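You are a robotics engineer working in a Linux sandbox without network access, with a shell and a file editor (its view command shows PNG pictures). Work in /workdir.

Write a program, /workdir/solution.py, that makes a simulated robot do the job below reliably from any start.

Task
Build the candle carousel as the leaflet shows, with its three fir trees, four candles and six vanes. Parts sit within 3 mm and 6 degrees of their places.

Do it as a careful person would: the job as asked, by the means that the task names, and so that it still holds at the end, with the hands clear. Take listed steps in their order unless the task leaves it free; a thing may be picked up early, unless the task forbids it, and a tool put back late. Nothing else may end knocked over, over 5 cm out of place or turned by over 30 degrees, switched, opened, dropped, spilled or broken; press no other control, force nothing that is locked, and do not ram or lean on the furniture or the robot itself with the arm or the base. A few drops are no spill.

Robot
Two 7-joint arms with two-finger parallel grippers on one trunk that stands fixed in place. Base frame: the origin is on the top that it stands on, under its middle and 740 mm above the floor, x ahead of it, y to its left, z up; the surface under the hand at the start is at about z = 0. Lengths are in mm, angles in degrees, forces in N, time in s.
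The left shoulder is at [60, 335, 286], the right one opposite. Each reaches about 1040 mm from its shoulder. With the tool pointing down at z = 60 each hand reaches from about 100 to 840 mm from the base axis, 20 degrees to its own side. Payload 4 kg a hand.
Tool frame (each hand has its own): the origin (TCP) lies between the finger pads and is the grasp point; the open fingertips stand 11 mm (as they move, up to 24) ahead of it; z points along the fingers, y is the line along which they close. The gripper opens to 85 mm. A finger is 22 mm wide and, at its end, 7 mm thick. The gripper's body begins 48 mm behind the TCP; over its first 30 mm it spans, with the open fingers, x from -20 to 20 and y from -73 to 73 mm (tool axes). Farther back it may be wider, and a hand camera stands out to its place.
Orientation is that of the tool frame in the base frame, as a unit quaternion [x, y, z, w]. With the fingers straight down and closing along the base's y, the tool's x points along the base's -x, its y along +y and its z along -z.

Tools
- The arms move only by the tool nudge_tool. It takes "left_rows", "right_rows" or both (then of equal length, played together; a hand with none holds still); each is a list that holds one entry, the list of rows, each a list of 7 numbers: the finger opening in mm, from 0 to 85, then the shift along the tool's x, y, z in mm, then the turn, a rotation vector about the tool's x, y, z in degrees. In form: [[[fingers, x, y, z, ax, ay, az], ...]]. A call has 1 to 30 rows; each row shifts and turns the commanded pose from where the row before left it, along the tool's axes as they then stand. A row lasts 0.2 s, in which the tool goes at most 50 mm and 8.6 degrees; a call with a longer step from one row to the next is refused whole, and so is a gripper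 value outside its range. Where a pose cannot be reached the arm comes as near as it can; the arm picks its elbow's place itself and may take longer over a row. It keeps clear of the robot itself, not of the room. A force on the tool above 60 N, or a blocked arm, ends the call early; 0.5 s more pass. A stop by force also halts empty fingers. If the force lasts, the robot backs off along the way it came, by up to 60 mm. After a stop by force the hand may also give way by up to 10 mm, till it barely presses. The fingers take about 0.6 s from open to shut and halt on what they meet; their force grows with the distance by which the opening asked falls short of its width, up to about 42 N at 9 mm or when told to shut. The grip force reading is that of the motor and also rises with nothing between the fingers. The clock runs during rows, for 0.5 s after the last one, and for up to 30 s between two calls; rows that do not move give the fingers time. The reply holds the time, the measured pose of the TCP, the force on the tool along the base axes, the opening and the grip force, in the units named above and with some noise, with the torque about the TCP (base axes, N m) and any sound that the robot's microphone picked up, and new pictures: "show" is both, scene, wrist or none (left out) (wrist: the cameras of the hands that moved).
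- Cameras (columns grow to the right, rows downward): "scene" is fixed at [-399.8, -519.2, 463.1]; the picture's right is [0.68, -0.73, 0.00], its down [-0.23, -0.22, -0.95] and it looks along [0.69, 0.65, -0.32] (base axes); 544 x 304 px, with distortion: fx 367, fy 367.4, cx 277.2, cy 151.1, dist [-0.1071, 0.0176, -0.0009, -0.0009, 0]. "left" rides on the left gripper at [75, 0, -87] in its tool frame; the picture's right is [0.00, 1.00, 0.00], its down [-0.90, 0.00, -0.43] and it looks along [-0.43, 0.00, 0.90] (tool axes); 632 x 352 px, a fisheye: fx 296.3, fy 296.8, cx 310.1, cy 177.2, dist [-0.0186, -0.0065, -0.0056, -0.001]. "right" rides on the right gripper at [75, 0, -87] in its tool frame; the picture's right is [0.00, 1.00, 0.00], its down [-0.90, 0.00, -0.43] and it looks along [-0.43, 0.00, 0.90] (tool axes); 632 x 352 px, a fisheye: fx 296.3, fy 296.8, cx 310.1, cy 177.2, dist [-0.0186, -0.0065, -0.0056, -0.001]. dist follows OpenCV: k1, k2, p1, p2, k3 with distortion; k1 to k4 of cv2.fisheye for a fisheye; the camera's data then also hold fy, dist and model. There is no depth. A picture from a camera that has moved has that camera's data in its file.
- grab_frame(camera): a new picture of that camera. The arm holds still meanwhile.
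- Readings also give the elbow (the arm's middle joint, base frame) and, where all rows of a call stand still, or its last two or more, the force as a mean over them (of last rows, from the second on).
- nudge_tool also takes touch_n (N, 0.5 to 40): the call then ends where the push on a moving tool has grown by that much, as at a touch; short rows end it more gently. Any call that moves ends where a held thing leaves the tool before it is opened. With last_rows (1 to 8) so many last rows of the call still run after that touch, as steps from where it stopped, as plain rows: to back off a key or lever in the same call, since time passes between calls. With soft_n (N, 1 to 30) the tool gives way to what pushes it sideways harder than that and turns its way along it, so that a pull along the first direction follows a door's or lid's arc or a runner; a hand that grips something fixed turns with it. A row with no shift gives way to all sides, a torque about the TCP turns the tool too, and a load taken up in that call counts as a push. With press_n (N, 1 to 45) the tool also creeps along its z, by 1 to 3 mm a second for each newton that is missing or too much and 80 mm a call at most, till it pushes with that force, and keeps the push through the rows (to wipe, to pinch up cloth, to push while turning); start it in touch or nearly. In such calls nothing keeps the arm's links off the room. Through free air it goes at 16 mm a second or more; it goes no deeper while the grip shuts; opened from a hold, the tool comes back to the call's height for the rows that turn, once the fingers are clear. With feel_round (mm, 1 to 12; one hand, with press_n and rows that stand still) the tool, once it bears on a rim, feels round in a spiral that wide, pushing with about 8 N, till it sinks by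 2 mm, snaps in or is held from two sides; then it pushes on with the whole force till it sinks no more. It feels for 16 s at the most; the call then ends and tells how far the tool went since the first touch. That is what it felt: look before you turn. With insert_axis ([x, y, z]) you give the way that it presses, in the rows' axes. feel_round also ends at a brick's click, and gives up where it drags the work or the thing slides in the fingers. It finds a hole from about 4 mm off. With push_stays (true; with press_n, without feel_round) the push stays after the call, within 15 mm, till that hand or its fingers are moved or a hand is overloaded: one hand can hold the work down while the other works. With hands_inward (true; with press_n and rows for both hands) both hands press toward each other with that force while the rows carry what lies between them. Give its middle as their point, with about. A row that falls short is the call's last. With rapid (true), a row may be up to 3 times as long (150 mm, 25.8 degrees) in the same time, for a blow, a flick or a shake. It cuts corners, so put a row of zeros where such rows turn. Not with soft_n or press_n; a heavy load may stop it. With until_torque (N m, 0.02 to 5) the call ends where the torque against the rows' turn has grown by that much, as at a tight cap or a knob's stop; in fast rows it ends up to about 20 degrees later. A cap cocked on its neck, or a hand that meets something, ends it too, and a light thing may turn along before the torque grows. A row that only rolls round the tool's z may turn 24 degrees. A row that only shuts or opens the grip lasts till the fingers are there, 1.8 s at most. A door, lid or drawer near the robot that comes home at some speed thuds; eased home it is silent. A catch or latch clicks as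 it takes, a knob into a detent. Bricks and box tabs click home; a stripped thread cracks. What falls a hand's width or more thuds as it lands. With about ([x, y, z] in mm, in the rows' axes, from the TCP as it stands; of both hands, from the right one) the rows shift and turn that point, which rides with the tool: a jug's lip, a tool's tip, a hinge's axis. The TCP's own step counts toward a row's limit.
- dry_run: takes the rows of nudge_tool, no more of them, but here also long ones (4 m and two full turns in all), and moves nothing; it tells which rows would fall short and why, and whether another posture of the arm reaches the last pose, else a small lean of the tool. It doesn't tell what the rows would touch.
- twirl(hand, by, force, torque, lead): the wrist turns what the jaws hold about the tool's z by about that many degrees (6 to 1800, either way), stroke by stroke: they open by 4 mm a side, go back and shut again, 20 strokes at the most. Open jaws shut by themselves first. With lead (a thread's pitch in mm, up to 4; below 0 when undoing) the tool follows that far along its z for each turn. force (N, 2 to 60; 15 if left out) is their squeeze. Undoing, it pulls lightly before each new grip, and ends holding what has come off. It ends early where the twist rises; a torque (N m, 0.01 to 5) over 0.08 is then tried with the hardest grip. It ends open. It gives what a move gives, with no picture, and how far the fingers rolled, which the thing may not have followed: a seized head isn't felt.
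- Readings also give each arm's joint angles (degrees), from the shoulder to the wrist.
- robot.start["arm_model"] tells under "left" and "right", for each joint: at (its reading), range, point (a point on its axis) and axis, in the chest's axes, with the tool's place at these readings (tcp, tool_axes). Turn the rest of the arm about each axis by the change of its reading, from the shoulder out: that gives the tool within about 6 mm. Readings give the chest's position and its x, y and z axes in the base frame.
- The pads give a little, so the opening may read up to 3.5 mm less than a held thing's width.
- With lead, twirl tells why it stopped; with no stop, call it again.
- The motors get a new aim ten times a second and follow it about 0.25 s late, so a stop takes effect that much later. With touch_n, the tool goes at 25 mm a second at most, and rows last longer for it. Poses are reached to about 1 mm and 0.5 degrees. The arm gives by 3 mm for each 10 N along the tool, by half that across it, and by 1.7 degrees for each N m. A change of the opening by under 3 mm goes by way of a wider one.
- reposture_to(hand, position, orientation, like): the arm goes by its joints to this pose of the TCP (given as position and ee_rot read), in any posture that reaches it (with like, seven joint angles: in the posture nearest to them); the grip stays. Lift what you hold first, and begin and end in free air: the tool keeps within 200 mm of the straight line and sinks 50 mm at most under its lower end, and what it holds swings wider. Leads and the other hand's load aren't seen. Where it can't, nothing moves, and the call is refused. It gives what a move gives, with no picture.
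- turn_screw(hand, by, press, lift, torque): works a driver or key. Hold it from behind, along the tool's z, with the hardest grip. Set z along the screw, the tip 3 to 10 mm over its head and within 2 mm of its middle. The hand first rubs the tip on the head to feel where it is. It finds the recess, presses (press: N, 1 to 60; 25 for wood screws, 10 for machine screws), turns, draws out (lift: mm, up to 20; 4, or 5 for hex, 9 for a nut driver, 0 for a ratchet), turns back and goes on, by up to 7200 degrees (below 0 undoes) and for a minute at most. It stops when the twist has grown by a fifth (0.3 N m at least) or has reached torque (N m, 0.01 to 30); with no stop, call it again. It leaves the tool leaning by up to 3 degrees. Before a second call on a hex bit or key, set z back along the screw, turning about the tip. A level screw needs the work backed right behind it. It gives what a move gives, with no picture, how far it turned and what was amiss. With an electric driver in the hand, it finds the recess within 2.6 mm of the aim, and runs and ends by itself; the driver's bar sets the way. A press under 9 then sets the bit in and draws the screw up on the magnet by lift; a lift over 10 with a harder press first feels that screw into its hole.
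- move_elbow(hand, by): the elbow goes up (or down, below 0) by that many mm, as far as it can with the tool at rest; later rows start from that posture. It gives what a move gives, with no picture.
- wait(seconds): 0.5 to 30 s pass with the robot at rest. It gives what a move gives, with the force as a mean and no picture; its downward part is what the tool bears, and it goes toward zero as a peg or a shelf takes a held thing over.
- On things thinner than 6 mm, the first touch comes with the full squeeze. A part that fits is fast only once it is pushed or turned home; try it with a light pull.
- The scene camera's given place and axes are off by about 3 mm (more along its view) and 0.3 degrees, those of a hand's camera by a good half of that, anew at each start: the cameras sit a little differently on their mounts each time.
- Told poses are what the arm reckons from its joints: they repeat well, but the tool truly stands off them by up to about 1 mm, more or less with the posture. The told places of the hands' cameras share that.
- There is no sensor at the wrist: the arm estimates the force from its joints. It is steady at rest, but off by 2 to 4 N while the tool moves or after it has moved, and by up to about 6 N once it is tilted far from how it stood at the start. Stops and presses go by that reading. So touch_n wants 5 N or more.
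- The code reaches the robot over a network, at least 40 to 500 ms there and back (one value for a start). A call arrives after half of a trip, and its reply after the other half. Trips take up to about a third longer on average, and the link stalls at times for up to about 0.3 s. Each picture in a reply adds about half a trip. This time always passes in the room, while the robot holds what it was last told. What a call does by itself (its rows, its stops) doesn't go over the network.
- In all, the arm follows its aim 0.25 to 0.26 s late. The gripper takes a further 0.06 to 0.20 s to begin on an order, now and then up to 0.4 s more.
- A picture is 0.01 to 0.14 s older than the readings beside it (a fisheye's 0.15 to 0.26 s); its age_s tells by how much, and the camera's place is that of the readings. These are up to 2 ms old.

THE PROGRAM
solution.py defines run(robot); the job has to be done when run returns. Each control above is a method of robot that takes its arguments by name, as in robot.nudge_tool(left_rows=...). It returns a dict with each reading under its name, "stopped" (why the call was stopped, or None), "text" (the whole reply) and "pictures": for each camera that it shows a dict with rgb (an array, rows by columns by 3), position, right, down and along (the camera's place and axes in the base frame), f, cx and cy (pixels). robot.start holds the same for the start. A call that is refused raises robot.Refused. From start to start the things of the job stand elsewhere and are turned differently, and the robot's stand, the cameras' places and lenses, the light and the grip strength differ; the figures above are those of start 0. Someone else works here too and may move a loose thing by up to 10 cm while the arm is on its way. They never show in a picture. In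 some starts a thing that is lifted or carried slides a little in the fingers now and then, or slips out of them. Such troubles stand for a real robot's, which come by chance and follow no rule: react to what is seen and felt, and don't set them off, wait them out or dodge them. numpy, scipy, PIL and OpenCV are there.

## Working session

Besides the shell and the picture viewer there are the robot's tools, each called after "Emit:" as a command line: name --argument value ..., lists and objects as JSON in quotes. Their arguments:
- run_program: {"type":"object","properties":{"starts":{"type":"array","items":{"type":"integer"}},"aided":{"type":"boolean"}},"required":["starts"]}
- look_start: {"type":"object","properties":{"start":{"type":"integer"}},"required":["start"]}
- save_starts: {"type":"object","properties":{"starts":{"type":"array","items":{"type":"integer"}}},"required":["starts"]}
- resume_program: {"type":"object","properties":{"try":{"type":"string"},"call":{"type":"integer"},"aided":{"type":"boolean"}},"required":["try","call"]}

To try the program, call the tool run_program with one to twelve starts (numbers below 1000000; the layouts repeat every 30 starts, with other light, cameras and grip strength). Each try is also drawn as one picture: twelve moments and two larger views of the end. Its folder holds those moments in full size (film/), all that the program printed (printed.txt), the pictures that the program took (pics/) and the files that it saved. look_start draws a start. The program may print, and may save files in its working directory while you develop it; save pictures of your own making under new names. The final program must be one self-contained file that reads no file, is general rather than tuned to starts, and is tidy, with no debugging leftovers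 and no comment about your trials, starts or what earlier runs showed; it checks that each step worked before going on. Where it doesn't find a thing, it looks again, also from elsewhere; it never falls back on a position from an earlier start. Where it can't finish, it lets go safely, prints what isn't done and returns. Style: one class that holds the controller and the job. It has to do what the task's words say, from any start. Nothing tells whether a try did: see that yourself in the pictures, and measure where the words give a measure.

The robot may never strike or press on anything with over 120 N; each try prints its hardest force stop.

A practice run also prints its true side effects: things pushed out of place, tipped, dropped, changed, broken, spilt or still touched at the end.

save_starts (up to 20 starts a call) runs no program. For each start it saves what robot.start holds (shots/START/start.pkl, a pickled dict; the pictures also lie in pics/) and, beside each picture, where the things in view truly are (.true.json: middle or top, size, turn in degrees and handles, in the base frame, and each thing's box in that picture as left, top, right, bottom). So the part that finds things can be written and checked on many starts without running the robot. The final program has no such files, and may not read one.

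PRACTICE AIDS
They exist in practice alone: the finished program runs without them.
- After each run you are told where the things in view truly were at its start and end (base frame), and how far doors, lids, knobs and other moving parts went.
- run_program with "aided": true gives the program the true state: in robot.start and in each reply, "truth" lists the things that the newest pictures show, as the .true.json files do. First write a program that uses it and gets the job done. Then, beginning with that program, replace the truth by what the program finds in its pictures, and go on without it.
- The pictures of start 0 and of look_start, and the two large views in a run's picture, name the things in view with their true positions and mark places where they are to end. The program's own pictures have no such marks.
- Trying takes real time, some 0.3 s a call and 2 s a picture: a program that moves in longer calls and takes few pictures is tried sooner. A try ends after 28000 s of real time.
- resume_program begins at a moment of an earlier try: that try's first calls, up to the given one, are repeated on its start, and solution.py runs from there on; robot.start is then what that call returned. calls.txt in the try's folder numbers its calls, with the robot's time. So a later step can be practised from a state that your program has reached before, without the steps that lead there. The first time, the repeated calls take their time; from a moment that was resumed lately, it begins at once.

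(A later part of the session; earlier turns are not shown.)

```bash
cd /workdir; sed -n 420,740p src/i_job.py
```

```text
                    stance.cost += 2 * max(rise - 2.5, 0)
                    stances.append(stance)
                    break
        return stances

    def choose_pick(self, step, thing):
        best, least = None, np.inf
        for grip, hand in product(sorted(step.grips, key=lambda grip: grip.cost), SIDES):
            stances = self.pickings(step, thing, hand, grip) if grip.cost < least else []
            to_come = self.outlook(step, hand, grip) if stances else np.inf
            for stance in stances:
                lean = between(stance.tool[:3, 2], -UP) / 40
                cost = grip.cost + lean + self.effort(stance, thing) + to_come
                if cost < least:
                    best, least = (grip, stance), cost
        return best

    # ------------------------------------------------------------ handling parts

    def take(self, hand, thing, grip, tool, way):
        """Comes in against the way, shuts the fingers and checks that they have the part."""
        self.glide(hand, shift(*way) @ tool)
        self.way_out[hand] = way
        if not self.glide(hand, tool, 5, touch_n=9) or apart(self.tool(hand), tool) < 3:
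            self.fingers(hand, 0)
            if 0.5 * grip.width < self.gap(hand) < grip.opening - 4:
                self.held[hand] = Record(thing=thing, pose=inverse(thing.pose @ grip.skew) @ tool,
                                         width=self.gap(hand), places=grip.places)
                return
            self.fingers(hand, grip.opening)
        if not self.held[OTHER_HAND[hand]]:
            self.lose(thing)
        raise Setback(f"the {hand} hand did not get hold of the {thing.kind.name}")

    def let_go(self, hand, play=10):
        held, self.held[hand] = self.held[hand], None
        self.fingers(hand, min(held.width + play, 85))

    def shove(self, thing):
        """Pushes a part that lies in a tight spot out into the open with shut fingers; tells whether it could."""
        balls = carry_balls(thing.pose, thing.kind.model.balls)

        def room(moved):
            return min(self.clearances(moved + (0, 0, 5, 0), thing)[1:].min(), (moved[:, 0].min() + 80) / 3, 45)

        if not -6 < room(balls) < 35:
            return False
        ways = [way * reach for way, reach in product(spokes(36), (40, 80, 130))
                if room(swept(balls, way * reach)) > min(room(balls), 0) - 3]
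        ways.sort(key=lambda way: length(way) / 10 - room(balls + (*way, 0)))
        for way, tilt, hand, facing in product(ways[:20], TILTS, SIDES, range(0, 360, 90)):
            behind = balls[(balls[:, :3] @ way).argmin(), :3] - 20 * unit(way)
            tool = shift(*behind) @ turn("z", heading(way) + facing) @ DOWNWARD @ turn("y", tilt) @ shift(z=-20)
            tool = shift(z=floor_of(thing) + 2.5 - lowest(carry_balls(tool, hand_balls(0)))) @ tool
            stance = self.stance(hand, tool, [0], UP * 60)
            if (stance and self.stance(hand, tool, [0], way, skip=thing)
                    and self.stance(hand, shift(*way) @ tool, [0], UP * 60, skip=thing)):
                self.attempt = thing, stance
                self.fingers(hand, 0)
                self.approach(stance)
                self.lose(thing)
                self.way_out[hand], thing.failures = stance.way, []
                if not self.glide(hand, tool, 5, touch_n=9):
                    self.glide(hand, shift(*way) @ tool, 5, touch_n=9)
                return True
        return False

    def pick(self, step):
        """Goes to one of the step's loose parts, and picks it up if it still lies as noted."""
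        loose = [thing for thing in self.all_of(step.kind) if not thing.seat]
        if not (loose and self.all_of(step.parent)):
            self.miss(step.parent if loose else step.kind)
            return
        parent = self.all_of(step.parent)[0]
        for thing in sorted(loose, key=lambda thing: (len(thing.failures), apart(thing.pose, parent.pose))):
            choice = self.choose_pick(step, thing)
            if choice:
                break
        if (not choice or len(thing.failures) % 4 == 3) and self.shove(thing):
            return
        if not choice:
            self.lose(thing)
            raise Setback(f"no hand can get at the {step.kind.name}")
        grip, stance = choice
        hand = stance.hand
        self.attempt, self.moves_with_part = (thing, stance), 0
        self.narrow(hand, grip.opening)
        self.approach(stance)
        self.fingers(hand, grip.opening)
        stances = self.pickings(step, thing, hand, grip) if self.locate(thing, [self.look(hand)]) else []
        exact = min(stances, key=lambda near: turned_by(near.tool, stance.tool), default=None)
        if exact and turned_by(exact.tool, stance.tool) < 12:
            self.take(hand, thing, grip, exact.tool, exact.way)
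            self.withdraw(hand)

    def meeting_poses(self, model, left, right):
        """Poses for a part that has the two hands at these poses on it, each with a cost; the cheapest come first.

        It is best low over free table, with the hands leaning apart alike.
        """
        sideward = unit(right[:3, 2] - left[:3, 2])
        facing_each_other = left[:3, 2] @ right[:3, 2] < -0.99
        ahead = unit(np.cross(left[:3, 2] + right[:3, 2] - 0.1 * left[:3, 0] * facing_each_other, sideward))
        level = inverse(frame(np.array([ahead, sideward, np.cross(ahead, sideward)]).T, model.middle))
        places, turns = [], []
        for spot in grid((200, 480), (-300, 420), (0, 0), 70):
            crowding = np.exp(-np.maximum(self.clearances(as_balls([spot], 60))[1:], -20) / 25).sum()
            places += [(crowding + height / 80, shift(*spot + UP * height)) for height in (90, 150, 230, 340)]
        for yaw, lean, roll in product((0, 35, -35), (0, 30, -30), (0, 40, -40, 90, -90, 180)):
            awkwardness = (abs(yaw) + 2 * abs(lean) + min(2 * abs(roll), 120)) / 90
            turns.append((awkwardness, turn("z", yaw) @ turn("x", lean) @ turn("y", roll) @ level))
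        poses = [(first + second, place @ rotation) for (first, place), (second, rotation) in product(places, turns)]
        return sorted(poses, key=lambda pair: pair[0])

    def meeting(self, giver, grip, pose):
        """Stances for both hands in which the taker gets this grip, at this pose on the part; or None."""
        held, taker = self.held[giver], OTHER_HAND[giver]
        model, best, least = held.thing.kind.model, None, np.inf
        for cost, part in self.meeting_poses(model, **{giver: held.pose, taker: pose}):
            if cost + 0.3 > least:
                break
            tools = {giver: part @ held.pose, taker: part @ pose}
            if any(posture(hand, tool, 0) is None for hand, tool in tools.items()):
                continue
            giving = self.stance(giver, tools[giver], [held.width + 16], -60 * tools[giver][:3, 2], margin=15)
            taking = giving and self.stance(taker, tools[taker], [grip.opening], -60 * tools[taker][:3, 2], margin=15)
            if not taking:
                continue
            cost += self.effort(giving, held.thing) + self.effort(taking)
            if (cost < least and gap_between(giving.balls, taking.balls) > 1
                    and gap_between(arm_balls(giver, giving.joints), arm_balls(taker, taking.joints)) > 30
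                    and self.clearances(carry_balls(part, model.balls)).min() > 20):
                best, least = (giving, taking), cost
        return best

    def hand_over(self, step, giver):
        """Passes the part to the other hand, in the grip that brings it nearest to its seat; tells whether it could."""
        held, taker = self.held[giver], OTHER_HAND[giver]
        in_the_way = np.vstack([carry_balls(held.pose, hand_balls(round(held.width + play))) for play in (0, 16)])
        options = []
        for grip in step.grips:
            if not np.allclose(grip.skew, np.eye(4)):
                continue
            fingers = np.vstack([hand_balls(grip.width), swept(hand_balls(grip.opening), -60 * UP)])
            poses = [turn("z", angle) @ grip.pose for angle in step.spins]
            gaps = [gap_between(in_the_way, carry_balls(pose, fingers)) for pose in poses]
            to_come = self.outlook(step, taker, grip) if max(gaps) > 3 else np.inf
            options += [(to_come + grip.cost + 20 / gap, grip, pose) for gap, pose in zip(gaps, poses) if gap > 3]
        for _, grip, pose in sorted(options, key=lambda option: option[0])[:8]:
            stances = self.meeting(giver, grip, pose)
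            if stances:
                break
        else:
            return False
        giving, taking = stances
        self.attempt = held.thing, giving
        self.travel(giver, giving)
        self.narrow(taker, grip.opening)
        self.travel(taker, taking.outside, detours=False)
        self.fingers(taker, grip.opening)
        self.measure_grip(giver, self.look(giver))
        seen, _ = fit([self.look(taker)], step.kind.model, held.thing.pose, (2, 2, 2, 1, 1, 1), reaches=(10, 6, 4, 2))
        self.take(taker, held.thing, grip, seen @ pose, taking.way)
        self.held[taker].pose, self.way_out[taker], self.way_out[giver] = pose, None, giving.way
        self.let_go(giver, 16)
        self.withdraw(giver)
        return True

    def free_spots(self, radius, near):
        spots = [spot for spot in grid((150, 510), (-330, self.side), (0, 0), 30)
                 if self.clearances(as_balls([spot], radius))[1:].min() > 25]
        return sorted(spots, key=lambda spot: length(spot - near))

    def put_on_table(self, stance):
        hand, held = stance.hand, self.held[stance.hand]
        pose = stance.tool @ inverse(held.pose)
        self.approach(stance)
        self.way_out[hand] = stance.way
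        self.glide(hand, shift(z=15) @ stance.tool)
        self.glide(hand, shift(z=-6) @ stance.tool, 2, touch_n=6)
        self.let_go(hand, 16)
        held.thing.pose = pose
        self.withdraw(hand)

    def set_down(self, step, hand):
        """Stands the held part on a free spot from which a hand can put it in; tells whether there is one."""
        held = self.held[hand]
        takers = [(other, grip) for grip in step.grips[:3] for other in SIDES if self.placings(step, other, grip)]
        for spot in self.free_spots(step.kind.model.radius, self.all_of(BASE)[0].pose[:3, 3] * (1, 0.5, 0)):
            standing = new_thing(step.kind, shift(*spot), 1)
            stances = [self.stance(hand, spin(standing.pose, angle) @ held.pose, (held.width, held.width + 16),
                                   UP * step.lift) for angle in step.spins]
            if any(stances) and any(self.pickings(step, standing, other, grip) for other, grip in takers):
                self.put_on_table(min(filter(None, stances), key=self.effort))
                return True
        return False

    def lay_down(self, hand):
        """Lowers the held part onto a free spot as it hangs in the fingers, and lets go of it."""
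        held = self.held[hand]
        model = held.thing.kind.model
        height = max(carry(inverse(held.pose), model.cloud)[:, 2].max(), 28)
        spots = [spot for more in (50, 0, -20) for spot in self.free_spots(model.radius + more, self.aim[hand][:3, 3])]
        for spot in spots:
            stances = [self.stance(hand, shift(*spot + UP * height) @ turn("z", angle) @ DOWNWARD,
                                   (held.width, held.width + 16), UP * 60) for angle in range(0, 360, 45)]
            if any(stances):
                self.put_on_table(min(filter(None, stances), key=self.effort))
                self.lose(held.thing)
                return
        raise Setback(f"there is no free spot for the {held.thing.kind.name}")

    def lower_into(self, hand, goal, depth):
        """Lowers the held part by touch, trying around the aim while it lands on the rim."""
        def height():
            return self.tool(hand)[2, 3] - goal[2, 3]

        along, aside = np.cross(goal[:3, 1], UP), goal[:3, 1]
        offsets = sorted(product(np.arange(-3, 4) * 0.95, repeat=2), key=lambda pair: np.hypot(pair[0], 1.3 * pair[1]))
        above = depth + 9
        for x, y in offsets[:25]:
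            aim = shift(*x * along + y * aside) @ goal
            self.glide(hand, shift(z=above) @ aim, 15)
            touched = self.glide(hand, shift(z=depth - 7) @ aim, 1.5, touch_n=7)
            if height() < depth - 4:
                break
            above = height() + 4
            self.glide(hand, shift(z=4) @ self.aim[hand])
        else:
            raise Setback(f"the {self.held[hand].thing.kind.name} does not go in")
        for force in (9, 12, 16):
            if not touched or height() > 2.5:
                self.glide(hand, shift(z=-5 - height()) @ self.aim[hand], 5 if depth > 30 else 2.5, touch_n=force)
                touched = True

    def put_in(self, step, stance):
        hand, seat = stance.hand, stance.seat
        held, planned, parent = self.held[hand], self.held[hand].pose, seat.parent
        self.attempt = held.thing, stance
        self.approach(stance)
        view = self.look(hand)
        self.measure_grip(hand, view)
        slid = between(held.pose[2, :3], planned[2, :3]) > 8
        if not self.locate(parent, [view], turns=len(step.seats) > 1) or slid:
            return
        mouth = piece(parent.kind.model, carry(seat.pose, UP * step.depth), np.clip(step.depth, 16, 60))
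        others = solids_of(self.others(parent))
        seen, _ = fit([view], mouth, parent.pose, (1, 1, 0.2, 0, 0, 0), others, reaches=(3, 2, 2))
        pose = spin(seen @ seat.pose, stance.angle)
        self.way_out[hand] = UP * (step.depth + 30)
        self.lower_into(hand, pose @ held.pose, step.depth)
        self.let_go(hand)
        held.thing.pose, held.thing.seat = pose, seat
        self.glide(hand, shift(z=30) @ self.aim[hand], 15)
        self.check(held.thing, [self.look(hand)])
        self.withdraw(hand)
        self.setbacks = 0

    def bring(self, hand):
        """Takes the part in this hand one move nearer to its seat, or lays it down to begin anew."""
        held = self.held[hand]
        step = next(step for step in STEPS if step.kind is held.thing.kind)
        self.moves_with_part += 1
        self.measure_grip(hand, self.look(hand))
        stances = self.placings(step, hand, held)
        if self.moves_with_part > 7 or held.thing.merit < 0.3 or not self.free_seats(step):
            self.lay_down(hand)
        elif stances:
            self.put_in(step, min(stances, key=lambda stance: self.effort(stance, held.thing)))
        elif not (held.places and step.kind is not VANE and self.set_down(step, hand) or self.hand_over(step, hand)):
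            self.lay_down(hand)

    def still_out(self, step):
        return step.kind.count - sum(bool(thing.seat) for thing in self.all_of(step.kind))

    def advance(self):
        """Does whatever comes next."""
        for hand in SIDES:
            self.withdraw(hand)
        holders = [hand for hand in SIDES if self.held[hand]]
        steps = [step for step in STEPS if self.still_out(step)]
        if not self.things:
            self.survey()
        elif self.lost:
            self.seek()
        elif holders:
            self.bring(holders[0])
        elif steps:
            self.pick(steps[0])
        else:
            self.inspect()

    def try_to(self, action, *arguments):
        self.attempt = None
        try:
            action(*arguments)
        except (Setback, self.robot.Refused, ValueError) as setback:
            print(f"Setback: {setback}")
            self.setbacks += 1
            if self.attempt:
                thing, stance = self.attempt
                thing.failures.append(stance)

    def build(self):
        for _ in range(MOST_ACTIONS):
            if self.inspected or self.setbacks > MOST_SETBACKS_IN_A_ROW:
                break
            self.try_to(self.advance)
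        for hand in SIDES:
            self.try_to(self.withdraw, hand)
        for hand in SIDES:
            if self.held[hand]:
                self.try_to(self.lay_down, hand)
        for hand in (*SIDES, *SIDES):
            self.try_to(self.park, hand)
        left_out = [f"{self.still_out(step)} x {step.kind.name}" for step in STEPS if self.still_out(step)]
        print("Not done: " + ", ".join(left_out) + " not in place." if left_out else "The carousel is built.")


def run(robot):
    Carousel(robot).build()
```

```bash
cd /workdir; cat src/a_geom.py src/b_parts.py src/h_steps.py
```

```text
"""Builds the candle carousel with two arms, guided by the two hand cameras.

Every part has a small solid model. Its colour gives a first place, its edges the exact one.
Grips and ways are chosen against a model of the table, and each part is set down by touch.
Lengths are in mm and angles in degrees; a pose is a 4 x 4 matrix in the base frame.
"""
from contextlib import suppress
from functools import lru_cache, partial
from itertools import cycle, product
from types import SimpleNamespace as Record

import cv2
import numpy as np
from scipy import ndimage
from scipy.sparse.csgraph import dijkstra
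from scipy.spatial.distance import cdist
from scipy.spatial.transform import Rotation

# ---------------------------------------------------------------- geometry


def shift(x=0.0, y=0.0, z=0.0):
    pose = np.eye(4)
    pose[:3, 3] = x, y, z
    return pose


def turn(axis, angle):
    i, j = {"x": (1, 2), "y": (2, 0), "z": (0, 1)}[axis]
    cos, sin = np.cos(np.radians(angle)), np.sin(np.radians(angle))
    pose = np.eye(4)
    pose[i, i], pose[i, j], pose[j, i], pose[j, j] = cos, -sin, sin, cos
    return pose


def frame(axes, origin):
    pose = np.eye(4)
    pose[:3, :3], pose[:3, 3] = axes, origin
    return pose


def inverse(pose):
    return frame(pose[:3, :3].T, -pose[:3, :3].T @ pose[:3, 3])


def carry(pose, points):
    return np.asarray(points, float) @ pose[:3, :3].T + pose[:3, 3]


def carry_balls(pose, balls):
    return np.column_stack([carry(pose, balls[:, :3]), balls[:, 3]])


def as_balls(points, radius):
    return np.column_stack([points, np.full(len(points), radius)])


def length(vectors):
    return np.sqrt(np.sum(np.square(vectors), axis=-1))


def unit(vectors):
    return vectors / np.maximum(length(vectors), 1e-9)[..., None]


def wrap(angle, period=360.0):
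    return (angle + period / 2) % period - period / 2


def heading(vector):
    return np.degrees(np.arctan2(vector[1], vector[0]))


def between(a, b):
    return np.degrees(np.arccos(np.clip(a @ b, -1, 1)))


def apart(a, b):
    return length(a[:3, 3] - b[:3, 3])


def twist(a, b):
    """The rotation vector, in the axes of pose a, that turns it into pose b."""
    return Rotation.from_matrix(a[:3, :3].T @ b[:3, :3]).as_rotvec(degrees=True)


def turned_by(a, b):
    return length(twist(a, b))


def spokes(count, first=0.0):
    angles = np.radians(first + np.arange(count) * 360.0 / count)
    return np.stack([np.cos(angles), np.sin(angles), 0 * angles], -1)


def grid(x, y, z, step):
    return np.stack(np.meshgrid(*(np.arange(low, high + 1e-6, step) for low, high in (x, y, z))), -1).reshape(-1, 3)


def thin_out(points, step):
    return points[np.unique(np.floor(points / step), axis=0, return_index=True)[1]]


UP = np.array([0.0, 0.0, 1.0])
DOWNWARD = turn("x", 180)

# ---------------------------------------------------------------- solid models
# A solid is convex. Each row of its edges holds a point, the edge's direction and the normals
# of the two faces that meet there.


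def edge_rows(points, directions, first, second):
    return np.hstack(np.broadcast_arrays(points, directions, first, second))


def edge_line(a, b, first, second, spacing):
    count = max(2, round(length(b - a) / spacing))
    along = (np.arange(count)[:, None] + 1) / (count + 1)
    return edge_rows(a + along * (b - a), unit(b - a), first, second)


def convex(corners, normals, edges, **more):
    """Besides its faces, a solid has planes that touch its corners, so that they tell distances well."""
    planes = np.vstack([normals, unit(np.array([way for way in product((-1, 0, 1), repeat=3) if any(way)]))])
    limits = (corners @ planes.T).max(0)
    return Record(corners=corners, normals=normals, offsets=limits[:len(normals)], planes=planes, limits=limits,
                  edges=np.vstack(edges), **more)


def clearance(balls, solid):
    """The least distance between a solid and some balls, each given as x, y, z and radius."""
    return ((balls[:, :3] @ solid.planes.T - solid.limits).max(1) - balls[:, 3]).min()


def prism(outline, low, high, pose=np.eye(4), spacing=2.5):
    """A convex outline, given anticlockwise, drawn out along z."""
    bottom = carry(pose, [(x, y, low) for x, y in outline])
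    top = carry(pose, [(x, y, high) for x, y in outline])
    up = pose[:3, 2]
    sides = unit(np.cross(np.roll(top, -1, 0) - top, up))
    edges = []
    for i, side in enumerate(sides):
        k = (i + 1) % len(sides)
        edges += [edge_line(top[i], top[k], up, side, spacing),
                  edge_line(bottom[i], bottom[k], -up, side, spacing),
                  edge_line(bottom[k], top[k], side, sides[k], spacing)]
    return convex(np.vstack([bottom, top]), np.vstack([sides, up, -up]), edges)


def block(x, y, z, pose=np.eye(4), spacing=2.5):
    return prism([(x[0], y[0]), (x[1], y[0]), (x[1], y[1]), (x[0], y[1])], *z, pose, spacing)


def turned(*profile, sides=32):
    """The solids of a part turned about z, from its (radius, height) pairs."""
    out, round_about = spokes(sides), spokes(sides, 90)
    solids = []
    for (r0, z0), (r1, z1) in zip(profile, profile[1:]):
        if z1 <= z0:
            continue
        bottom, top = out * r0 + UP * z0, out * r1 + UP * z1
        before, side, after = (unit(spokes(sides, k * 180 / sides) * (z1 - z0) + UP * (r0 - r1)) for k in (-1, 0, 1))
        edges = [edge_line(*ends, max(2.5, (z1 - z0) / 25)) for ends in zip(bottom, top, before, after)]
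        smooth = solids and solids[-1].radius == r0 and between(solids[-1].normals[0], side[0]) < 35
        if smooth:
            solids[-1].edges[-sides:, 6:9] = side
        else:
            edges.append(edge_rows(bottom, round_about, -UP, side))
        edges.append(edge_rows(top, round_about, UP, side))
        solids.append(convex(np.vstack([bottom, top]), np.vstack([side, UP, -UP]), edges, radius=r1))
    return solids


def round_hole(pose, radius, count=24):
    return edge_rows(carry(pose, spokes(count) * radius), spokes(count, 90), UP, UP)


def square_hole(pose, side):
    corners = carry(pose, spokes(4, 45) * side / np.sqrt(2))
    return np.vstack([edge_line(corners[i - 1], corners[i], UP, UP, side / 5) for i in range(4)])


def piece(model, point, reach):
    """The model with only those edges that lie near the point."""
    near = length(model.edges[:, :3] - point) < reach
    return Record(**{**vars(model), "edges": model.edges[near], "is_hole": model.is_hole[near]})


def shape(solids, holes=()):
    """A model: its edges for measuring, a cloud on its skin for keeping clear, a few inner points for finding."""
    edges = np.vstack([solid.edges for solid in solids] + list(holes))
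    is_hole = np.arange(len(edges)) >= sum(len(solid.edges) for solid in solids)
    skin = []
    for solid in solids:
        points = grid(*zip(solid.corners.min(0) + 1, solid.corners.max(0)), step=4)
        depth = (solid.offsets - points @ solid.normals.T).min(1)
        skin.append(points[(depth >= 0) & (depth < 4)])
    skin = np.vstack(skin)
    cloud = np.vstack([thin_out(edges[:, :3], 2.5), skin])
    middle = skin.mean(0)
    return Record(solids=solids, edges=edges, is_hole=is_hole, cloud=cloud, middle=middle,
                  radius=length(cloud - middle).max(), balls=as_balls(thin_out(cloud, 10), 2),
                  inner=skin[(np.arange(30) * 0.618 % 1 * len(skin)).astype(int)])


# ---------------------------------------------------------------- the kit
# A part's origin is the middle of the end that goes in first; its z points up when it is in place.

TABLE, GREEN, RED, BRASS, PALE, DARK, OTHER = range(7)
BLADE = shift(z=21.5) @ turn("x", 35.5)
BLADE_EDGE = [(38, 6.6), (93, 20), (98, 17), (104, 5)]
BASE_HOLES = [shift(*spoke * 92 + UP * 28) for spoke in spokes(4, 45)]
TURNTABLE_HOLES = [shift(*spoke * 43 + UP * 12) for spoke in spokes(3)]
HUB_HOLES = [turn("z", angle) @ shift(28, 0, 22) for angle in range(0, 360, 60)]
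VANE_STANDS = [turn("z", angle) @ shift(24, y, 30) for angle in (-90, 90) for y in (-68, 0, 68)]

SHAPES = {
    "base": shape(turned((115, 3), (115, 28), sides=64) + turned((16, 28), (16, 32.5))
                  + turned((2.8, 32.5), (2.8, 221.5), (1.2, 224), sides=16),
                  [round_hole(hole, 10.5) for hole in BASE_HOLES]),
    "turntable": shape(turned((62, 0), (62, 12), sides=64) + turned((14, 12), (14, 34)),
                       [round_hole(hole, 10.5) for hole in TURNTABLE_HOLES] + [round_hole(shift(z=34), 3.2)]),
    "tree": shape(turned((9.7, 0), (9.7, 16), (16, 16), (16, 24), (11.5, 32), (13, 32), (13, 40), (8.8, 51),
                         (8.8, 60), (1, 69))),
    "socket": shape(turned((9.7, 0), (9.7, 20), (15, 20), (15, 30)), [round_hole(shift(z=30), 8.7)]),
    "candle": shape(turned((6.9, 0), (6.9, 65), (6.3, 67.1), (4.4, 68.8), (0.8, 70), sides=24)),
    "column": shape(turned((15.8, 0), (15.8, 9), (9.4, 9), (9.4, 30), (10.8, 50), (10.8, 60), (9.4, 80), (9.4, 101),
                           (15.8, 101), (15.8, 110)), [round_hole(shift(z=110), 5.3)]),
    "hub": shape(turned((38.8, 0), (38.8, 22), sides=64) + turned((11, 22), (11, 40), (9, 42)),
                 [square_hole(hole, 8.3) for hole in HUB_HOLES] + [round_hole(shift(z=42), 3.3)]),
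    "vane": shape([block((-4, 4), (-4, 4), (0, 15.5)), block((-6, 38), (-6, 6), (15.5, 27.5)),
                   prism([(x, -y) for x, y in BLADE_EDGE] + BLADE_EDGE[::-1], -1.5, 1.5, BLADE)]),
    "candle rack": shape([block((-98, 98), (-22, 22), (0, 26), spacing=5)]),
    "vane rack": shape([block((-88, 88), (-38, 38), (0, 30), spacing=5)],
                       [square_hole(hole, 9) for hole in VANE_STANDS]),
    "leaflet": shape([prism([(0, 0), (182, 0), (148, 265)], -210, 210, turn("x", 90), spacing=12)]),
}


def kind(name, count, colour, symmetry, usual, fallen=()):
    """The ways to rest, as delivered and after a fall, are given as (roll, pitch, height of the lowest point)."""
    model = SHAPES[name]

    def resting(roll, pitch, height):
        pose = turn("y", pitch) @ turn("x", roll)
        return shift(z=height - carry(pose, model.cloud)[:, 2].min()) @ pose

    return Record(name=name, model=model, count=count, colour=colour, symmetry=symmetry,
                  usual=[resting(*way) for way in usual], fallen=[resting(*way) for way in fallen])


STANDING = (0, 0, 0)
LEAFLET = kind("leaflet", 1, OTHER, 360, [STANDING])
BASE = kind("base", 1, DARK, 90, [(0, 0, 3)])
VANE_RACK = kind("vane rack", 1, DARK, 180, [STANDING])
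CANDLE_RACK = kind("candle rack", 1, PALE, 180, [STANDING])
TURNTABLE = kind("turntable", 1, PALE, 120, [STANDING], [(0, 18, 0), (0, 155, 0), (0, 180, 0)])
HUB = kind("hub", 1, DARK, 60, [STANDING], [(0, 25, 0), (0, 90, 0), (0, 146, 0)])
COLUMN = kind("column", 1, RED, 0, [STANDING], [(0, 90, 0)])
CANDLE = kind("candle", 4, RED, 0, [(0, 0, 8)], [STANDING, (0, 90, 0), (0, 65, 0)])
TREE = kind("tree", 3, GREEN, 0, [STANDING], [(0, 101, 0)])
SOCKET = kind("socket", 4, BRASS, 0, [STANDING], [(0, 75, 0), (0, 180, 0)])
VANE = kind("vane", 6, PALE, 360, [(-82, -5.1, 0), (0, 3, 15)],
            [(162.3, 0, 0), (124.2, 0, 0), (-48, 7.4, 0), (-40.4, 9.7, 0), (0, -90, 0)])
KINDS = [BASE, VANE_RACK, CANDLE_RACK, TURNTABLE, HUB, COLUMN, CANDLE, TREE, SOCKET, VANE]


# ---------------------------------------------------------------- grips and steps
# A grip's pose is that of the tool in the part's frame. With some grips the part can be put in its place;
# the others only serve to pick it up and to pass it on.

TILTS = (0, 20, -20, 36, -36, 50, -50)


def grip(pose, width, cost, places, play=18, skew=np.eye(4)):
    """The skew is by how much the hand comes in askew; the part turns to suit the pads as they shut."""
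    return Record(pose=pose, width=width, opening=min(width + play, 85), cost=cost, places=places, skew=skew)


def across(height, width, depth, tilts=TILTS, best=0, corner=0):
    """Grips that meet a round part's axis at this height, so far ahead of the TCP and toward the pads' lower corner.

    With a tilt below 0 the camera is on the low side.
    """
    return [grip(shift(z=height) @ DOWNWARD @ turn("y", tilt) @ shift(corner * np.sign(tilt), 0, -depth), width,
                 abs(tilt - best) / 12, abs(tilt) < 60) for tilt in tilts]


def sideways(*girths):
    """Grips from the side of a round part, for each (height, width); in the order of choice, wide and narrow."""
    return [grip(shift(z=height) @ DOWNWARD @ turn("y", side * (90 + lean)) @ shift(z=-19), width,
                 7 + number + abs(lean) / 15 + (play < 18), False, play)
            for number, (height, width) in enumerate(girths)
            for side, lean, play in product((1, -1), (0, 20, -20, 40, -40), (18, 8))]


def endways(height, width, aside=0):
    """Grips that close along a round part's axis."""
    return by_flats(shift(0, -aside, height) @ turn("x", 90), width, (10, 10), play=10, tilts=(0,))


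def by_edge(pose, width):
    """Grips on a flat piece whose edge points along the pose's x."""
    return [grip(pose @ turn("y", -90) @ turn("z", side), width, 1, False, 22) for side in (90, -90)]


def by_flats(pose, width, costs, places=False, play=14, skew=0, tilts=TILTS):
    """Grips down the pose's z on its two y faces, with the pads' lower corner. Each side for the camera has a cost."""
    return [grip(pose @ turn("z", side) @ DOWNWARD @ turn("y", tilt) @ shift(7 * np.sign(tilt), 0, -20.5), width,
                 cost + abs(tilt) / 12, places, play, pose @ turn("x", skew) @ inverse(pose))
            for side, cost in zip((180, 0), costs) for tilt in tilts]


def vane_grips():
    grips = by_flats(shift(12, 0, 21.5), 12, (0, 2), places=True)
    for roll, skew in product((0, 90, 180, 270), (0, 25, -25)):
        bar = shift(21, 0, 21.5) @ turn("x", roll)
        grips += by_flats(bar, 12, (3, 3), roll == 0, 11, skew) if skew else by_flats(bar, 12, (0.5, 0.8)) * (roll != 0)
    for roll in (90, 270):
        tenon = turn("x", roll) @ turn("z", 90)
        grips += by_flats(tenon, 8, (3, 3), tilts=TILTS[:3]) + by_flats(shift(z=6) @ tenon, 8, (3, 3), tilts=TILTS[3:])
    for angle in (0, 45, -45, 90, -90):
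        grips += by_edge(BLADE @ shift(84) @ turn("z", angle) @ shift(16), 3)
    return grips


def step(kind, parent, seats, depth, hover, lift, grips):
    """The seats are in the parent's frame, and so deep below their mouths. The part is aimed from hover above that."""
    grips = [grip for grip in grips if all(clearance(carry_balls(grip.pose, hand_balls(grip.opening)), solid) > 0.5
                                           for solid in kind.model.solids)]
    return Record(kind=kind, parent=parent, seats=seats, depth=depth, hover=hover, lift=lift, grips=grips,
                  spins=[0] if kind.symmetry == 360 else range(0, 360, 30))


def aiming_way(step, grip):
    """The way from the seat, in the part's axes, to where the camera sees the mouth past the held part."""
    camera = Record(eye=carry(grip.pose, MOUNT[:3, 3]))
    mouth = spokes(8) * min(step.hover / 4, 11) + UP * step.depth
    for aside in range(0, 50, 8):
        way = UP * (step.depth + step.hover) - aside * unit(camera.eye * (1, 1, 0))
        if not hidden(camera, mouth - way, step.kind.model, np.eye(4), 1).any():
            break
    return way


STEPS = [
    step(TURNTABLE, BASE, [shift(z=32.5)], 191.5, 90, 110,
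         across(28, 28, 14, (-36, -44, 40, 0), -36) + by_edge(shift(60, 0, 6), 12)),
    step(TREE, TURNTABLE, [hole @ shift(z=-8) for hole in TURNTABLE_HOLES], 8, 50, 90,
         across(38, 26, 16) + sideways((3, 19), (20, 32), (53, 18))),
    step(SOCKET, BASE, [hole @ shift(z=-12) for hole in BASE_HOLES], 12, 50, 70,
         across(25, 30, 16, corner=3) + across(6, 19, 19, (180, 150, -150))
         + sideways((6, 19), (25, 30)) + endways(15, 30)),
    step(CANDLE, SOCKET, [shift(z=8.5)], 21.5, 50, 80,
         across(56, 14, 14) + sideways((16, 14), (0, 14), (38, 14), (62, 14)) + endways(35, 70)),
    step(COLUMN, BASE, [shift(z=66.5)], 157.5, 60, 80,
         across(104, 32, 11) + across(55, 22, 14, (50, -50)) + sideways((55, 22), (4, 32), (106, 32))
         + endways(4.5, 9, 14) + endways(105.5, 9, 14)),
    step(HUB, BASE, [shift(z=176.5)], 47.5, 90, 90,
         across(35, 22, 14) + by_edge(shift(40, 0, 11), 22)),
    step(VANE, HUB, [hole @ shift(z=-15.5) for hole in HUB_HOLES], 15.5, 25, 70, vane_grips()),
]
```

```bash
cd /workdir; cat src/e_find.py src/f_room.py src/g_arm.py
```

```text
# ---------------------------------------------------------------- finding things

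LEVEL, LEANING = (6, 6, 0.7, 0, 0, 10), (6, 6, 6, 10, 10, 10)
LEAST_MERIT, FAIR_MERIT = 0.2, 0.35


def silhouette(view, model, pose):
    mask = np.zeros(view.usable.shape, np.uint8)
    if between(unit(carry(pose, model.middle) - view.eye), view.axes[:, 2]) > 75:
        return mask
    return fill(view, mask, [carry(pose, solid.corners) for solid in model.solids])


def new_thing(kind, pose, merit, seat=None):
    return Record(kind=kind, pose=pose, merit=merit, seat=seat, failures=[])


def floor_of(thing):
    """The height of what the thing rests on."""
    return max(carry(thing.pose, thing.kind.model.cloud)[:, 2].min(), 0)


def solids_of(things):
    return [(thing.kind.model, thing.pose) for thing in things]


def unexplained(view, things):
    """The usable pixels, less those that show one of the things."""
    free = view.usable > 0
    for thing in things:
        outline = cv2.dilate(silhouette(view, thing.kind.model, thing.pose), np.ones((5, 5), np.uint8))
        free &= (outline == 0) | (view.colours != thing.kind.colour)
    return free


def likeness(views, frees, kind, pose):
    """From 0 to 1: how well the patches of the kind's colour match its outline at this pose."""
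    counts = np.array([0, 30, 0, 10.0])
    for view, free in zip(views, frees):
        outline = silhouette(view, kind.model, pose)
        inside = outline > 0
        around = cv2.dilate(outline, np.ones((11, 11), np.uint8)) > cv2.dilate(outline, np.ones((5, 5), np.uint8))
        coloured = free & (view.colours == kind.colour)
        counts += [np.count_nonzero(inside & coloured),
                   0.8 * np.count_nonzero(inside & free) + 0.2 * np.count_nonzero(view.usable[inside]),
                   np.count_nonzero(around & coloured), np.count_nonzero(around & free)]
    hits, area, spills, ring = counts
    return hits / area * (1 - spills / ring) ** 2


def colours_shown(views, kind, pose, others):
    """The colours at those of the kind's inner points that are in sight at this pose."""
    points = carry(pose, kind.model.inner)
    return np.concatenate([sample(view.colours, project(view, points), False)[in_sight(view, points, others)]
                           for view in views])


def spin(pose, angle):
    return pose @ turn("z", angle)


def is_upright(pose):
    return pose[2, 2] > 0.98


def hole_turn(views, kind, pose, others, riders):
    """Turns a disc about its axis to where the pictures show the rims of its holes, and the parts that ride in them."""
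    rims = kind.model.edges[kind.model.is_hole]
    angles = np.arange(-kind.symmetry / 2, kind.symmetry / 2, 120 / length(rims[:, :2]).max())
    merits = -np.abs(angles) / 5
    points = np.vstack([carry(spin(pose, angle), rims[:, :3]) for angle in angles])
    directions = np.vstack([rims[:, 3:6] @ spin(pose, angle)[:3, :3].T for angle in angles])
    for view in views:
        _, offsets, contrast = find_edges(view, points, directions, 3)
        evidence = np.minimum(contrast, 4) * np.exp(-offsets ** 2 / 4) - 1
        merits += (evidence * in_sight(view, points, others)).reshape(len(angles), -1).sum(1)
    for rider, (number, angle) in product(riders, enumerate(angles)):
        shown = colours_shown(views, rider.kind, spin(pose, angle) @ rider.seat.pose, [])
        merits[number] += np.where(shown == rider.kind.colour, 0.5, -0.5).sum()
    return spin(pose, angles[merits.argmax()])


def settle(views, kind, pose, others, slack, reach, riders=()):
    """Fits a thing that rests somewhere near this pose; returns the pose and the support of its edges."""
    reaches, starts = (reach, reach, 4, 2, 2), [pose]
    if is_upright(pose) and kind.symmetry < 180:
        pose, support = fit(views, kind.model, pose, (*slack[:5], 0), others, reaches=reaches)
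        if not (kind.symmetry and slack[5]):
            return pose, support
        reaches, starts = (3, 2), [hole_turn(views, kind, pose, others, riders)]
    elif kind is CANDLE:
        starts.append(pose @ shift(*2 * kind.model.middle) @ turn("x", 180))
    return best_fit(fit(views, kind.model, start, slack, others, reaches=reaches) for start in starts)


def settle_seated(views, kind, pose, others, turns=True, riders=()):
    """Fits a part of the carousel, with or without its turn about its axis; returns the pose and its merit."""
    pose, support = settle(views, kind, pose, others, (2, 2, 1, 0, 0, 3 * turns), 8, riders)
    matches = colours_shown(views, kind, pose, others) == kind.colour
    return pose, (support + (matches.sum() + 0.5) / (len(matches) + 1)) ** 2 / 4


def with_lean(views, kind, pose, others):
    """The pose, leaning if the pictures bear that out far better."""
    _, upright = fit(views, kind.model, pose, (2, 2, 2, 2, 2, 3), others)
    starts = [spin(pose, angle) @ turn("x", 20) @ turn("z", -angle) for angle in range(0, 360, 60)]
    leaning, support = best_fit(fit(views, kind.model, start, LEANING, others, reaches=(8, 6, 4, 2, 2))
                                for start in starts)
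    return leaning if support > upright + 0.22 else pose


def first_guesses(views, frees, kind, rest, places, count):
    """The places and turns at which most of the kind's inner points fall on its colour, and few around it."""
    model = kind.model
    rest = shift(*-carry(rest, model.middle)[:2]) @ rest
    signs = [cv2.GaussianBlur(np.where(free, view.colours == kind.colour, 0.25).astype(np.float32), (0, 0), 1.5)
             for view, free in zip(views, frees)]
    middles = [project(view, places + carry(rest, model.middle)) for view in views]
    seen = np.array([sample(view.usable, pixels, False) for view, pixels in zip(views, middles)])
    weights = seen / np.array([length(places - view.eye) ** 2 for view in views])
    weights /= weights.sum(0) + 1e-12
    likely = sum(weight * sample(cv2.dilate(sign, np.ones((7, 7), np.uint8)), pixels)
                 for weight, sign, pixels in zip(weights, signs, middles)) > 0.5
    places, weights = places[likely], weights[:, likely]
    is_round = abs(rest[2, 2]) > 0.98 and kind.symmetry < 180
    poses = [turn("z", angle) @ rest for angle in ([0] if is_round else range(0, 360, 10))]
    outward = spokes(12) @ rest[:3, :3]
    probes = np.vstack([model.inner, model.cloud[(model.cloud @ outward.T).argmax(0)] + 9 * outward])
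    worth = np.repeat([1 / len(model.inner), -0.6 / len(outward)], [len(model.inner), len(outward)])
    merits = np.zeros((len(places), len(poses)))
    for (view, sign, weight), (number, pose) in product(zip(views, signs, weights), enumerate(poses)):
        counts = weight > 0
        pixels = project(view, places[counts, None] + carry(pose, probes))
        merits[counts, number] += weight[counts] * (sample(sign, pixels) @ worth)
    guesses = []
    while len(guesses) < count and merits.size and merits.max() > 0.3:
        place, number = np.unravel_index(merits.argmax(), merits.shape)
        guesses.append(shift(*places[place]) @ poses[number])
        alike = np.abs(wrap((np.arange(len(poses)) - number) * 10)) < 90
        merits[np.ix_(length(places - places[place]) < 0.5 * model.radius, alike)] = 0
    return guesses


def buried(model, pose, things):
    """Whether the model would lie inside one of the things for the most part."""
    for thing in things:
        points = carry(inverse(thing.pose) @ pose, model.inner)
        if any((points @ solid.normals.T < solid.offsets).all(1).mean() > 0.45 for solid in thing.kind.model.solids):
            return True
    return False


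def search(views, kind, rests, places, known, count, slack=LEVEL):
    """Finds up to so many things of a kind, apart from the known ones, that rest in these ways on these places."""
    frees = [unexplained(view, known) for view in views]
    guesses = [pose for rest in rests for pose in first_guesses(views, frees, kind, rest, places, 4 * count + 12)
               if not buried(kind.model, pose, known) and likeness(views, frees, kind, pose) > 0.25]
    fits = [settle(views, kind, pose, solids_of(known), slack, reach)
            for pose in guesses for reach in ((6, 12, 20) if kind.count == 1 else (6,))]
    candidates = [(pose, support) for pose, support in fits if carry(pose, kind.model.cloud)[:, 2].min() > -5]
    found = []
    while candidates and len(found) < count:
        merits = [support * likeness(views, frees, kind, pose) for pose, support in candidates]
        if max(merits) < LEAST_MERIT:
            break
        found.append(new_thing(kind, candidates.pop(np.argmax(merits))[0], max(merits)))
        frees = [free & unexplained(view, found[-1:]) for view, free in zip(views, frees)]
    return found


def on_top(places, things):
    """Those of the places on the table that a wide thing covers, raised to its top."""
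    tops = [places[:0]]
    for thing in things:
        body = thing.kind.model.solids[0]
        raised = places + UP * carry(thing.pose, body.corners)[:, 2].max()
        covered = (carry(inverse(thing.pose), raised - UP) @ body.normals.T < body.offsets).all(1)
        if np.ptp(body.corners[:, 1]) > 40:
            tops.append(raised[covered])
    return np.vstack(tops)


def search_fallen(views, kind, places, known):
    """The best thing of a kind that lies level on the table or on another thing, and the best that leans."""
    places, rests = np.vstack([places, on_top(places, known)]), kind.usual + kind.fallen
    level, leaning = (search(views, kind, rests, places, known, 1, slack) for slack in (LEVEL, LEANING))
    for thing in leaning:
        thing.merit *= 0.88 - min(between(thing.pose[2, :3], rest[2, :3]) for rest in rests) / 150
    return level + leaning


# ---------------------------------------------------------------- the room

WORKPLACE = 1085
ROBOT_FEET = [block((-130, 75), (-52, 52), (0, 115)), block((-300, 20), (-25, 25), (0, 800)),
              *(prism(spokes(16)[:, :2] * radius, low, high, shift(60, y))
                for y in (-330, 330) for radius, low, high in ((50, 0, 240), (78, 225, 345)))]


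def surroundings(back, side):
    """The table, the walls at its corner, the window's sill and frame, and the kit of the next workplace."""
    far = 2000
    return [block(*extent, spacing=far) for extent in (
        ((-far, far), (-far, far), (-far, 0)),
        ((back, far), (-far, far), (0, far)), ((-far, far), (side, far), (0, far)),
        ((-far, back - 300), (side - 95, far), (200, 260)), ((-far, back - 340), (side - 42, far), (250, far)),
        ((back - 620, back - 185), (-far, side - WORKPLACE), (0, 140)))]


def warmer_beyond(views, places, direction):
    """From 0 to 1 for each place: how clearly the grey table gives way to something warmer there. Unseen is nan."""
    probes = places[..., None, :] + np.array([-12, -8, -4, 4, 8, 12])[:, None] * direction
    total, weights = 0, 0
    for view in views:
        pixels = project(view, probes)
        warmth = sample(view.warmth, pixels)
        weight = sample(view.usable, pixels, False).min(-1) / length(places - view.eye) ** 4
        total = total + weight * np.tanh((warmth[..., 3:].mean(-1) - warmth[..., :3].mean(-1)) / 0.07)
        weights = weights + weight
    return total / np.where(weights > 0, weights, np.nan)


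def find_wall(views, axis, across, along):
    """Where the foot of the wall runs that bounds this axis; None if the views show no such wall."""
    offsets = np.arange(*across, 3.0)
    places = offsets[:, None, None] * np.eye(3)[axis] + np.arange(*along, 10.0)[:, None] * np.eye(3)[1 - axis]
    steps = warmer_beyond(views, places, np.eye(3)[axis])
    merits = np.nansum(steps, 1) / (np.isfinite(steps).sum(1) + 10)
    return offsets[merits.argmax()] - 4 if merits.max() > 0.45 else None


def find_leaflets(views, back, side):
    """The leaflets that stand along the back wall."""
    xs, ys = np.arange(back - 320, back - 100, 3.0), np.arange(side - 1800, side, 6.0)
    places = xs[:, None, None] * np.eye(3)[0] + ys[:, None] * np.eye(3)[1]
    merits = ndimage.uniform_filter1d(np.nan_to_num(warmer_beyond(views, places, np.eye(3)[0])), 70, mode="constant")
    leaflets = []
    while merits.max() > 0.5:
        row, column = np.unravel_index(merits.argmax(), merits.shape)
        pose, merit = fit(views, LEAFLET.model, shift(xs[row], ys[column]), (3, 15, 0, 0, 0, 1), reaches=(10, 8, 6, 4))
        leaflets.append(new_thing(LEAFLET, pose, merit))
        merits[:, np.abs(ys - ys[column]) < 400] = 0
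    return leaflets


# ---------------------------------------------------------------- the arms

SIDES = {"left": 1, "right": -1}
OTHER_HAND = {"left": "right", "right": "left"}
UPPER_ARM, FOREARM, HAND_LENGTH = 420.8, 314.4, 309.5
JOINT_MIDDLES = np.array([0, 0, 0, 77, 0, 0, 0])
JOINT_SPANS = np.array([170, 122, 170, 67, 170, 114, 170])
JOINT_LEVERS = np.array([10, 10, 8, 9, 6, 6, 3.5])
PARKED = np.array([0, -15, 0, 70, 0, 62, 0])
FOLDED = np.array([0, -8, 0, 140, 0, 48, 0])


def shoulder(hand):
    return np.array([60, 330 * SIDES[hand], 286])


def posture(hand, tool, swing):
    """The joint angles that reach the pose with the third joint at this angle, or None."""
    side = SIDES[hand]
    wrist = tool[:3, 3] - HAND_LENGTH * tool[:3, 2] - shoulder(hand)
    cosine = (wrist @ wrist - UPPER_ARM ** 2 - FOREARM ** 2) / (2 * UPPER_ARM * FOREARM)
    if abs(cosine) > 1:
        return None
    bend = np.degrees(np.arccos(cosine))
    ahead, aside, along = carry(shift(z=UPPER_ARM) @ turn("z", side * swing) @ turn("y", bend), UP * FOREARM)
    if length(wrist[:2]) < abs(aside) + 40:
        return None
    out = np.sqrt(wrist[0] ** 2 + wrist[1] ** 2 - aside ** 2)
    bearing, lean = heading(wrist) - heading((out, aside)), heading((wrist[2], out)) - heading((along, ahead))
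    forearm = turn("z", bearing) @ turn("y", lean) @ turn("z", side * swing) @ turn("y", bend)
    rest = forearm[:3, :3].T @ tool[:3, :3]
    joints = np.array([-side * bearing, lean, swing, bend, side * heading(rest[:, 2]), between(rest[2], UP),
                       side * heading((rest[2, 0], -rest[2, 1]))])
    return joints if joint_room(joints) > 0 and joints[5] > 12 else None


def joint_room(joints):
    return (JOINT_SPANS - np.abs(joints - JOINT_MIDDLES)).min()


def links(hand, joints):
    """The elbow's place and the tool's pose at these joint angles."""
    side = SIDES[hand]
    elbow = shift(*shoulder(hand)) @ turn("z", -side * joints[0]) @ turn("y", joints[1]) @ shift(z=UPPER_ARM)
    wrist = elbow @ turn("z", side * joints[2]) @ turn("y", joints[3]) @ shift(z=FOREARM)
    return elbow[:3, 3], (wrist @ turn("z", side * joints[4]) @ turn("y", joints[5])
                          @ turn("z", side * joints[6] + 180) @ shift(z=HAND_LENGTH))


def arm_balls(hand, joints):
    """Balls that cover the arm from above the shoulder to the wrist."""
    elbow, tool = links(hand, joints)
    upper, fore = np.linspace(shoulder(hand), elbow, 11)[5:], np.linspace(elbow, carry(tool, -HAND_LENGTH * UP), 8)
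    return np.vstack([as_balls(upper, 60), as_balls(fore[1:], 58), as_balls([elbow], 76)])


@lru_cache(None)
def hand_balls(gap):
    """Balls that cover the gripper, its camera and the last link, in the tool frame."""
    tip, (inner, outer, crank) = finger(gap)
    half = gap / 2
    pad = [(x, half + 4, tip - 4, 4) for x in (-7, 0, 7)]
    pad += [(x, half + 6, tip - back, 6) for x in (-5, 5) for back in (11, 19, 27, 35)]
    levers = [(x, y, z, 8) for y, z in np.linspace(inner, (13, -77), 5)[:3] for x in (-12, 0, 12)]
    levers += [(x, y, z, 9) for y, z in [(inner + outer) / 2, *np.linspace(outer, crank, 3)] for x in (-5, 5)]
    side = np.array(pad + levers + [(0, 20, -68, 20), (56, 24, -154, 28)])
    middle = [(0, 0, -68, 20), (0, 0, -105, 38), (-42, 0, -92, 18), (-42, 0, -112, 18), (82, 0, -99, 22),
              (55, 0, -120, 12), *((0, 0, -back, 45) for back in range(150, 271, 30))]
    return np.vstack([side, side * (1, -1, 1, 1), middle])


def swept(balls, way, step=15):
    """The balls at places along a straight way, closer together at its beginning."""
    shares = np.linspace(0, 1, int(length(way) / step) + 2) ** 1.5
    return np.vstack([balls + (*way * share, 0) for share in shares])


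def lowest(balls):
    return (balls[:, 2] - balls[:, 3]).min()


def gap_between(first, second):
    return (cdist(first[:, :3], second[:, :3]) - first[:, 3:] - second[:, 3]).min()


def stages(start, stop, stride):
    """The joint angles from one stop to the next, so close that no joint moves the hand by more than the stride."""
    count = int(np.abs((stop.joints - start.joints) * JOINT_LEVERS).max() / stride) + 2
    return np.linspace(start.joints, stop.joints, count)


def shortest_way(stops, is_free):
    """The free legs that lead from the first stop to the last, by way of others where need be; or None."""
    places = [stop.tool[:3, 3] for stop in stops]
    costs, free = cdist(places, places) + 60, set()
    while True:
        _, onward = dijkstra(costs, directed=False, indices=len(stops) - 1, return_predecessors=True)
        way = [0]
        while onward[way[-1]] >= 0:
            way.append(onward[way[-1]])
        legs = list(zip(way, way[1:]))
        if free.issuperset(legs):
            return [(stops[a], stops[b]) for a, b in legs] or None
        a, b = min(set(legs) - free, key=costs.__getitem__)
        if is_free(stops[a], stops[b]):
            free.add((a, b))
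        else:
            costs[a, b] = costs[b, a] = np.inf
```

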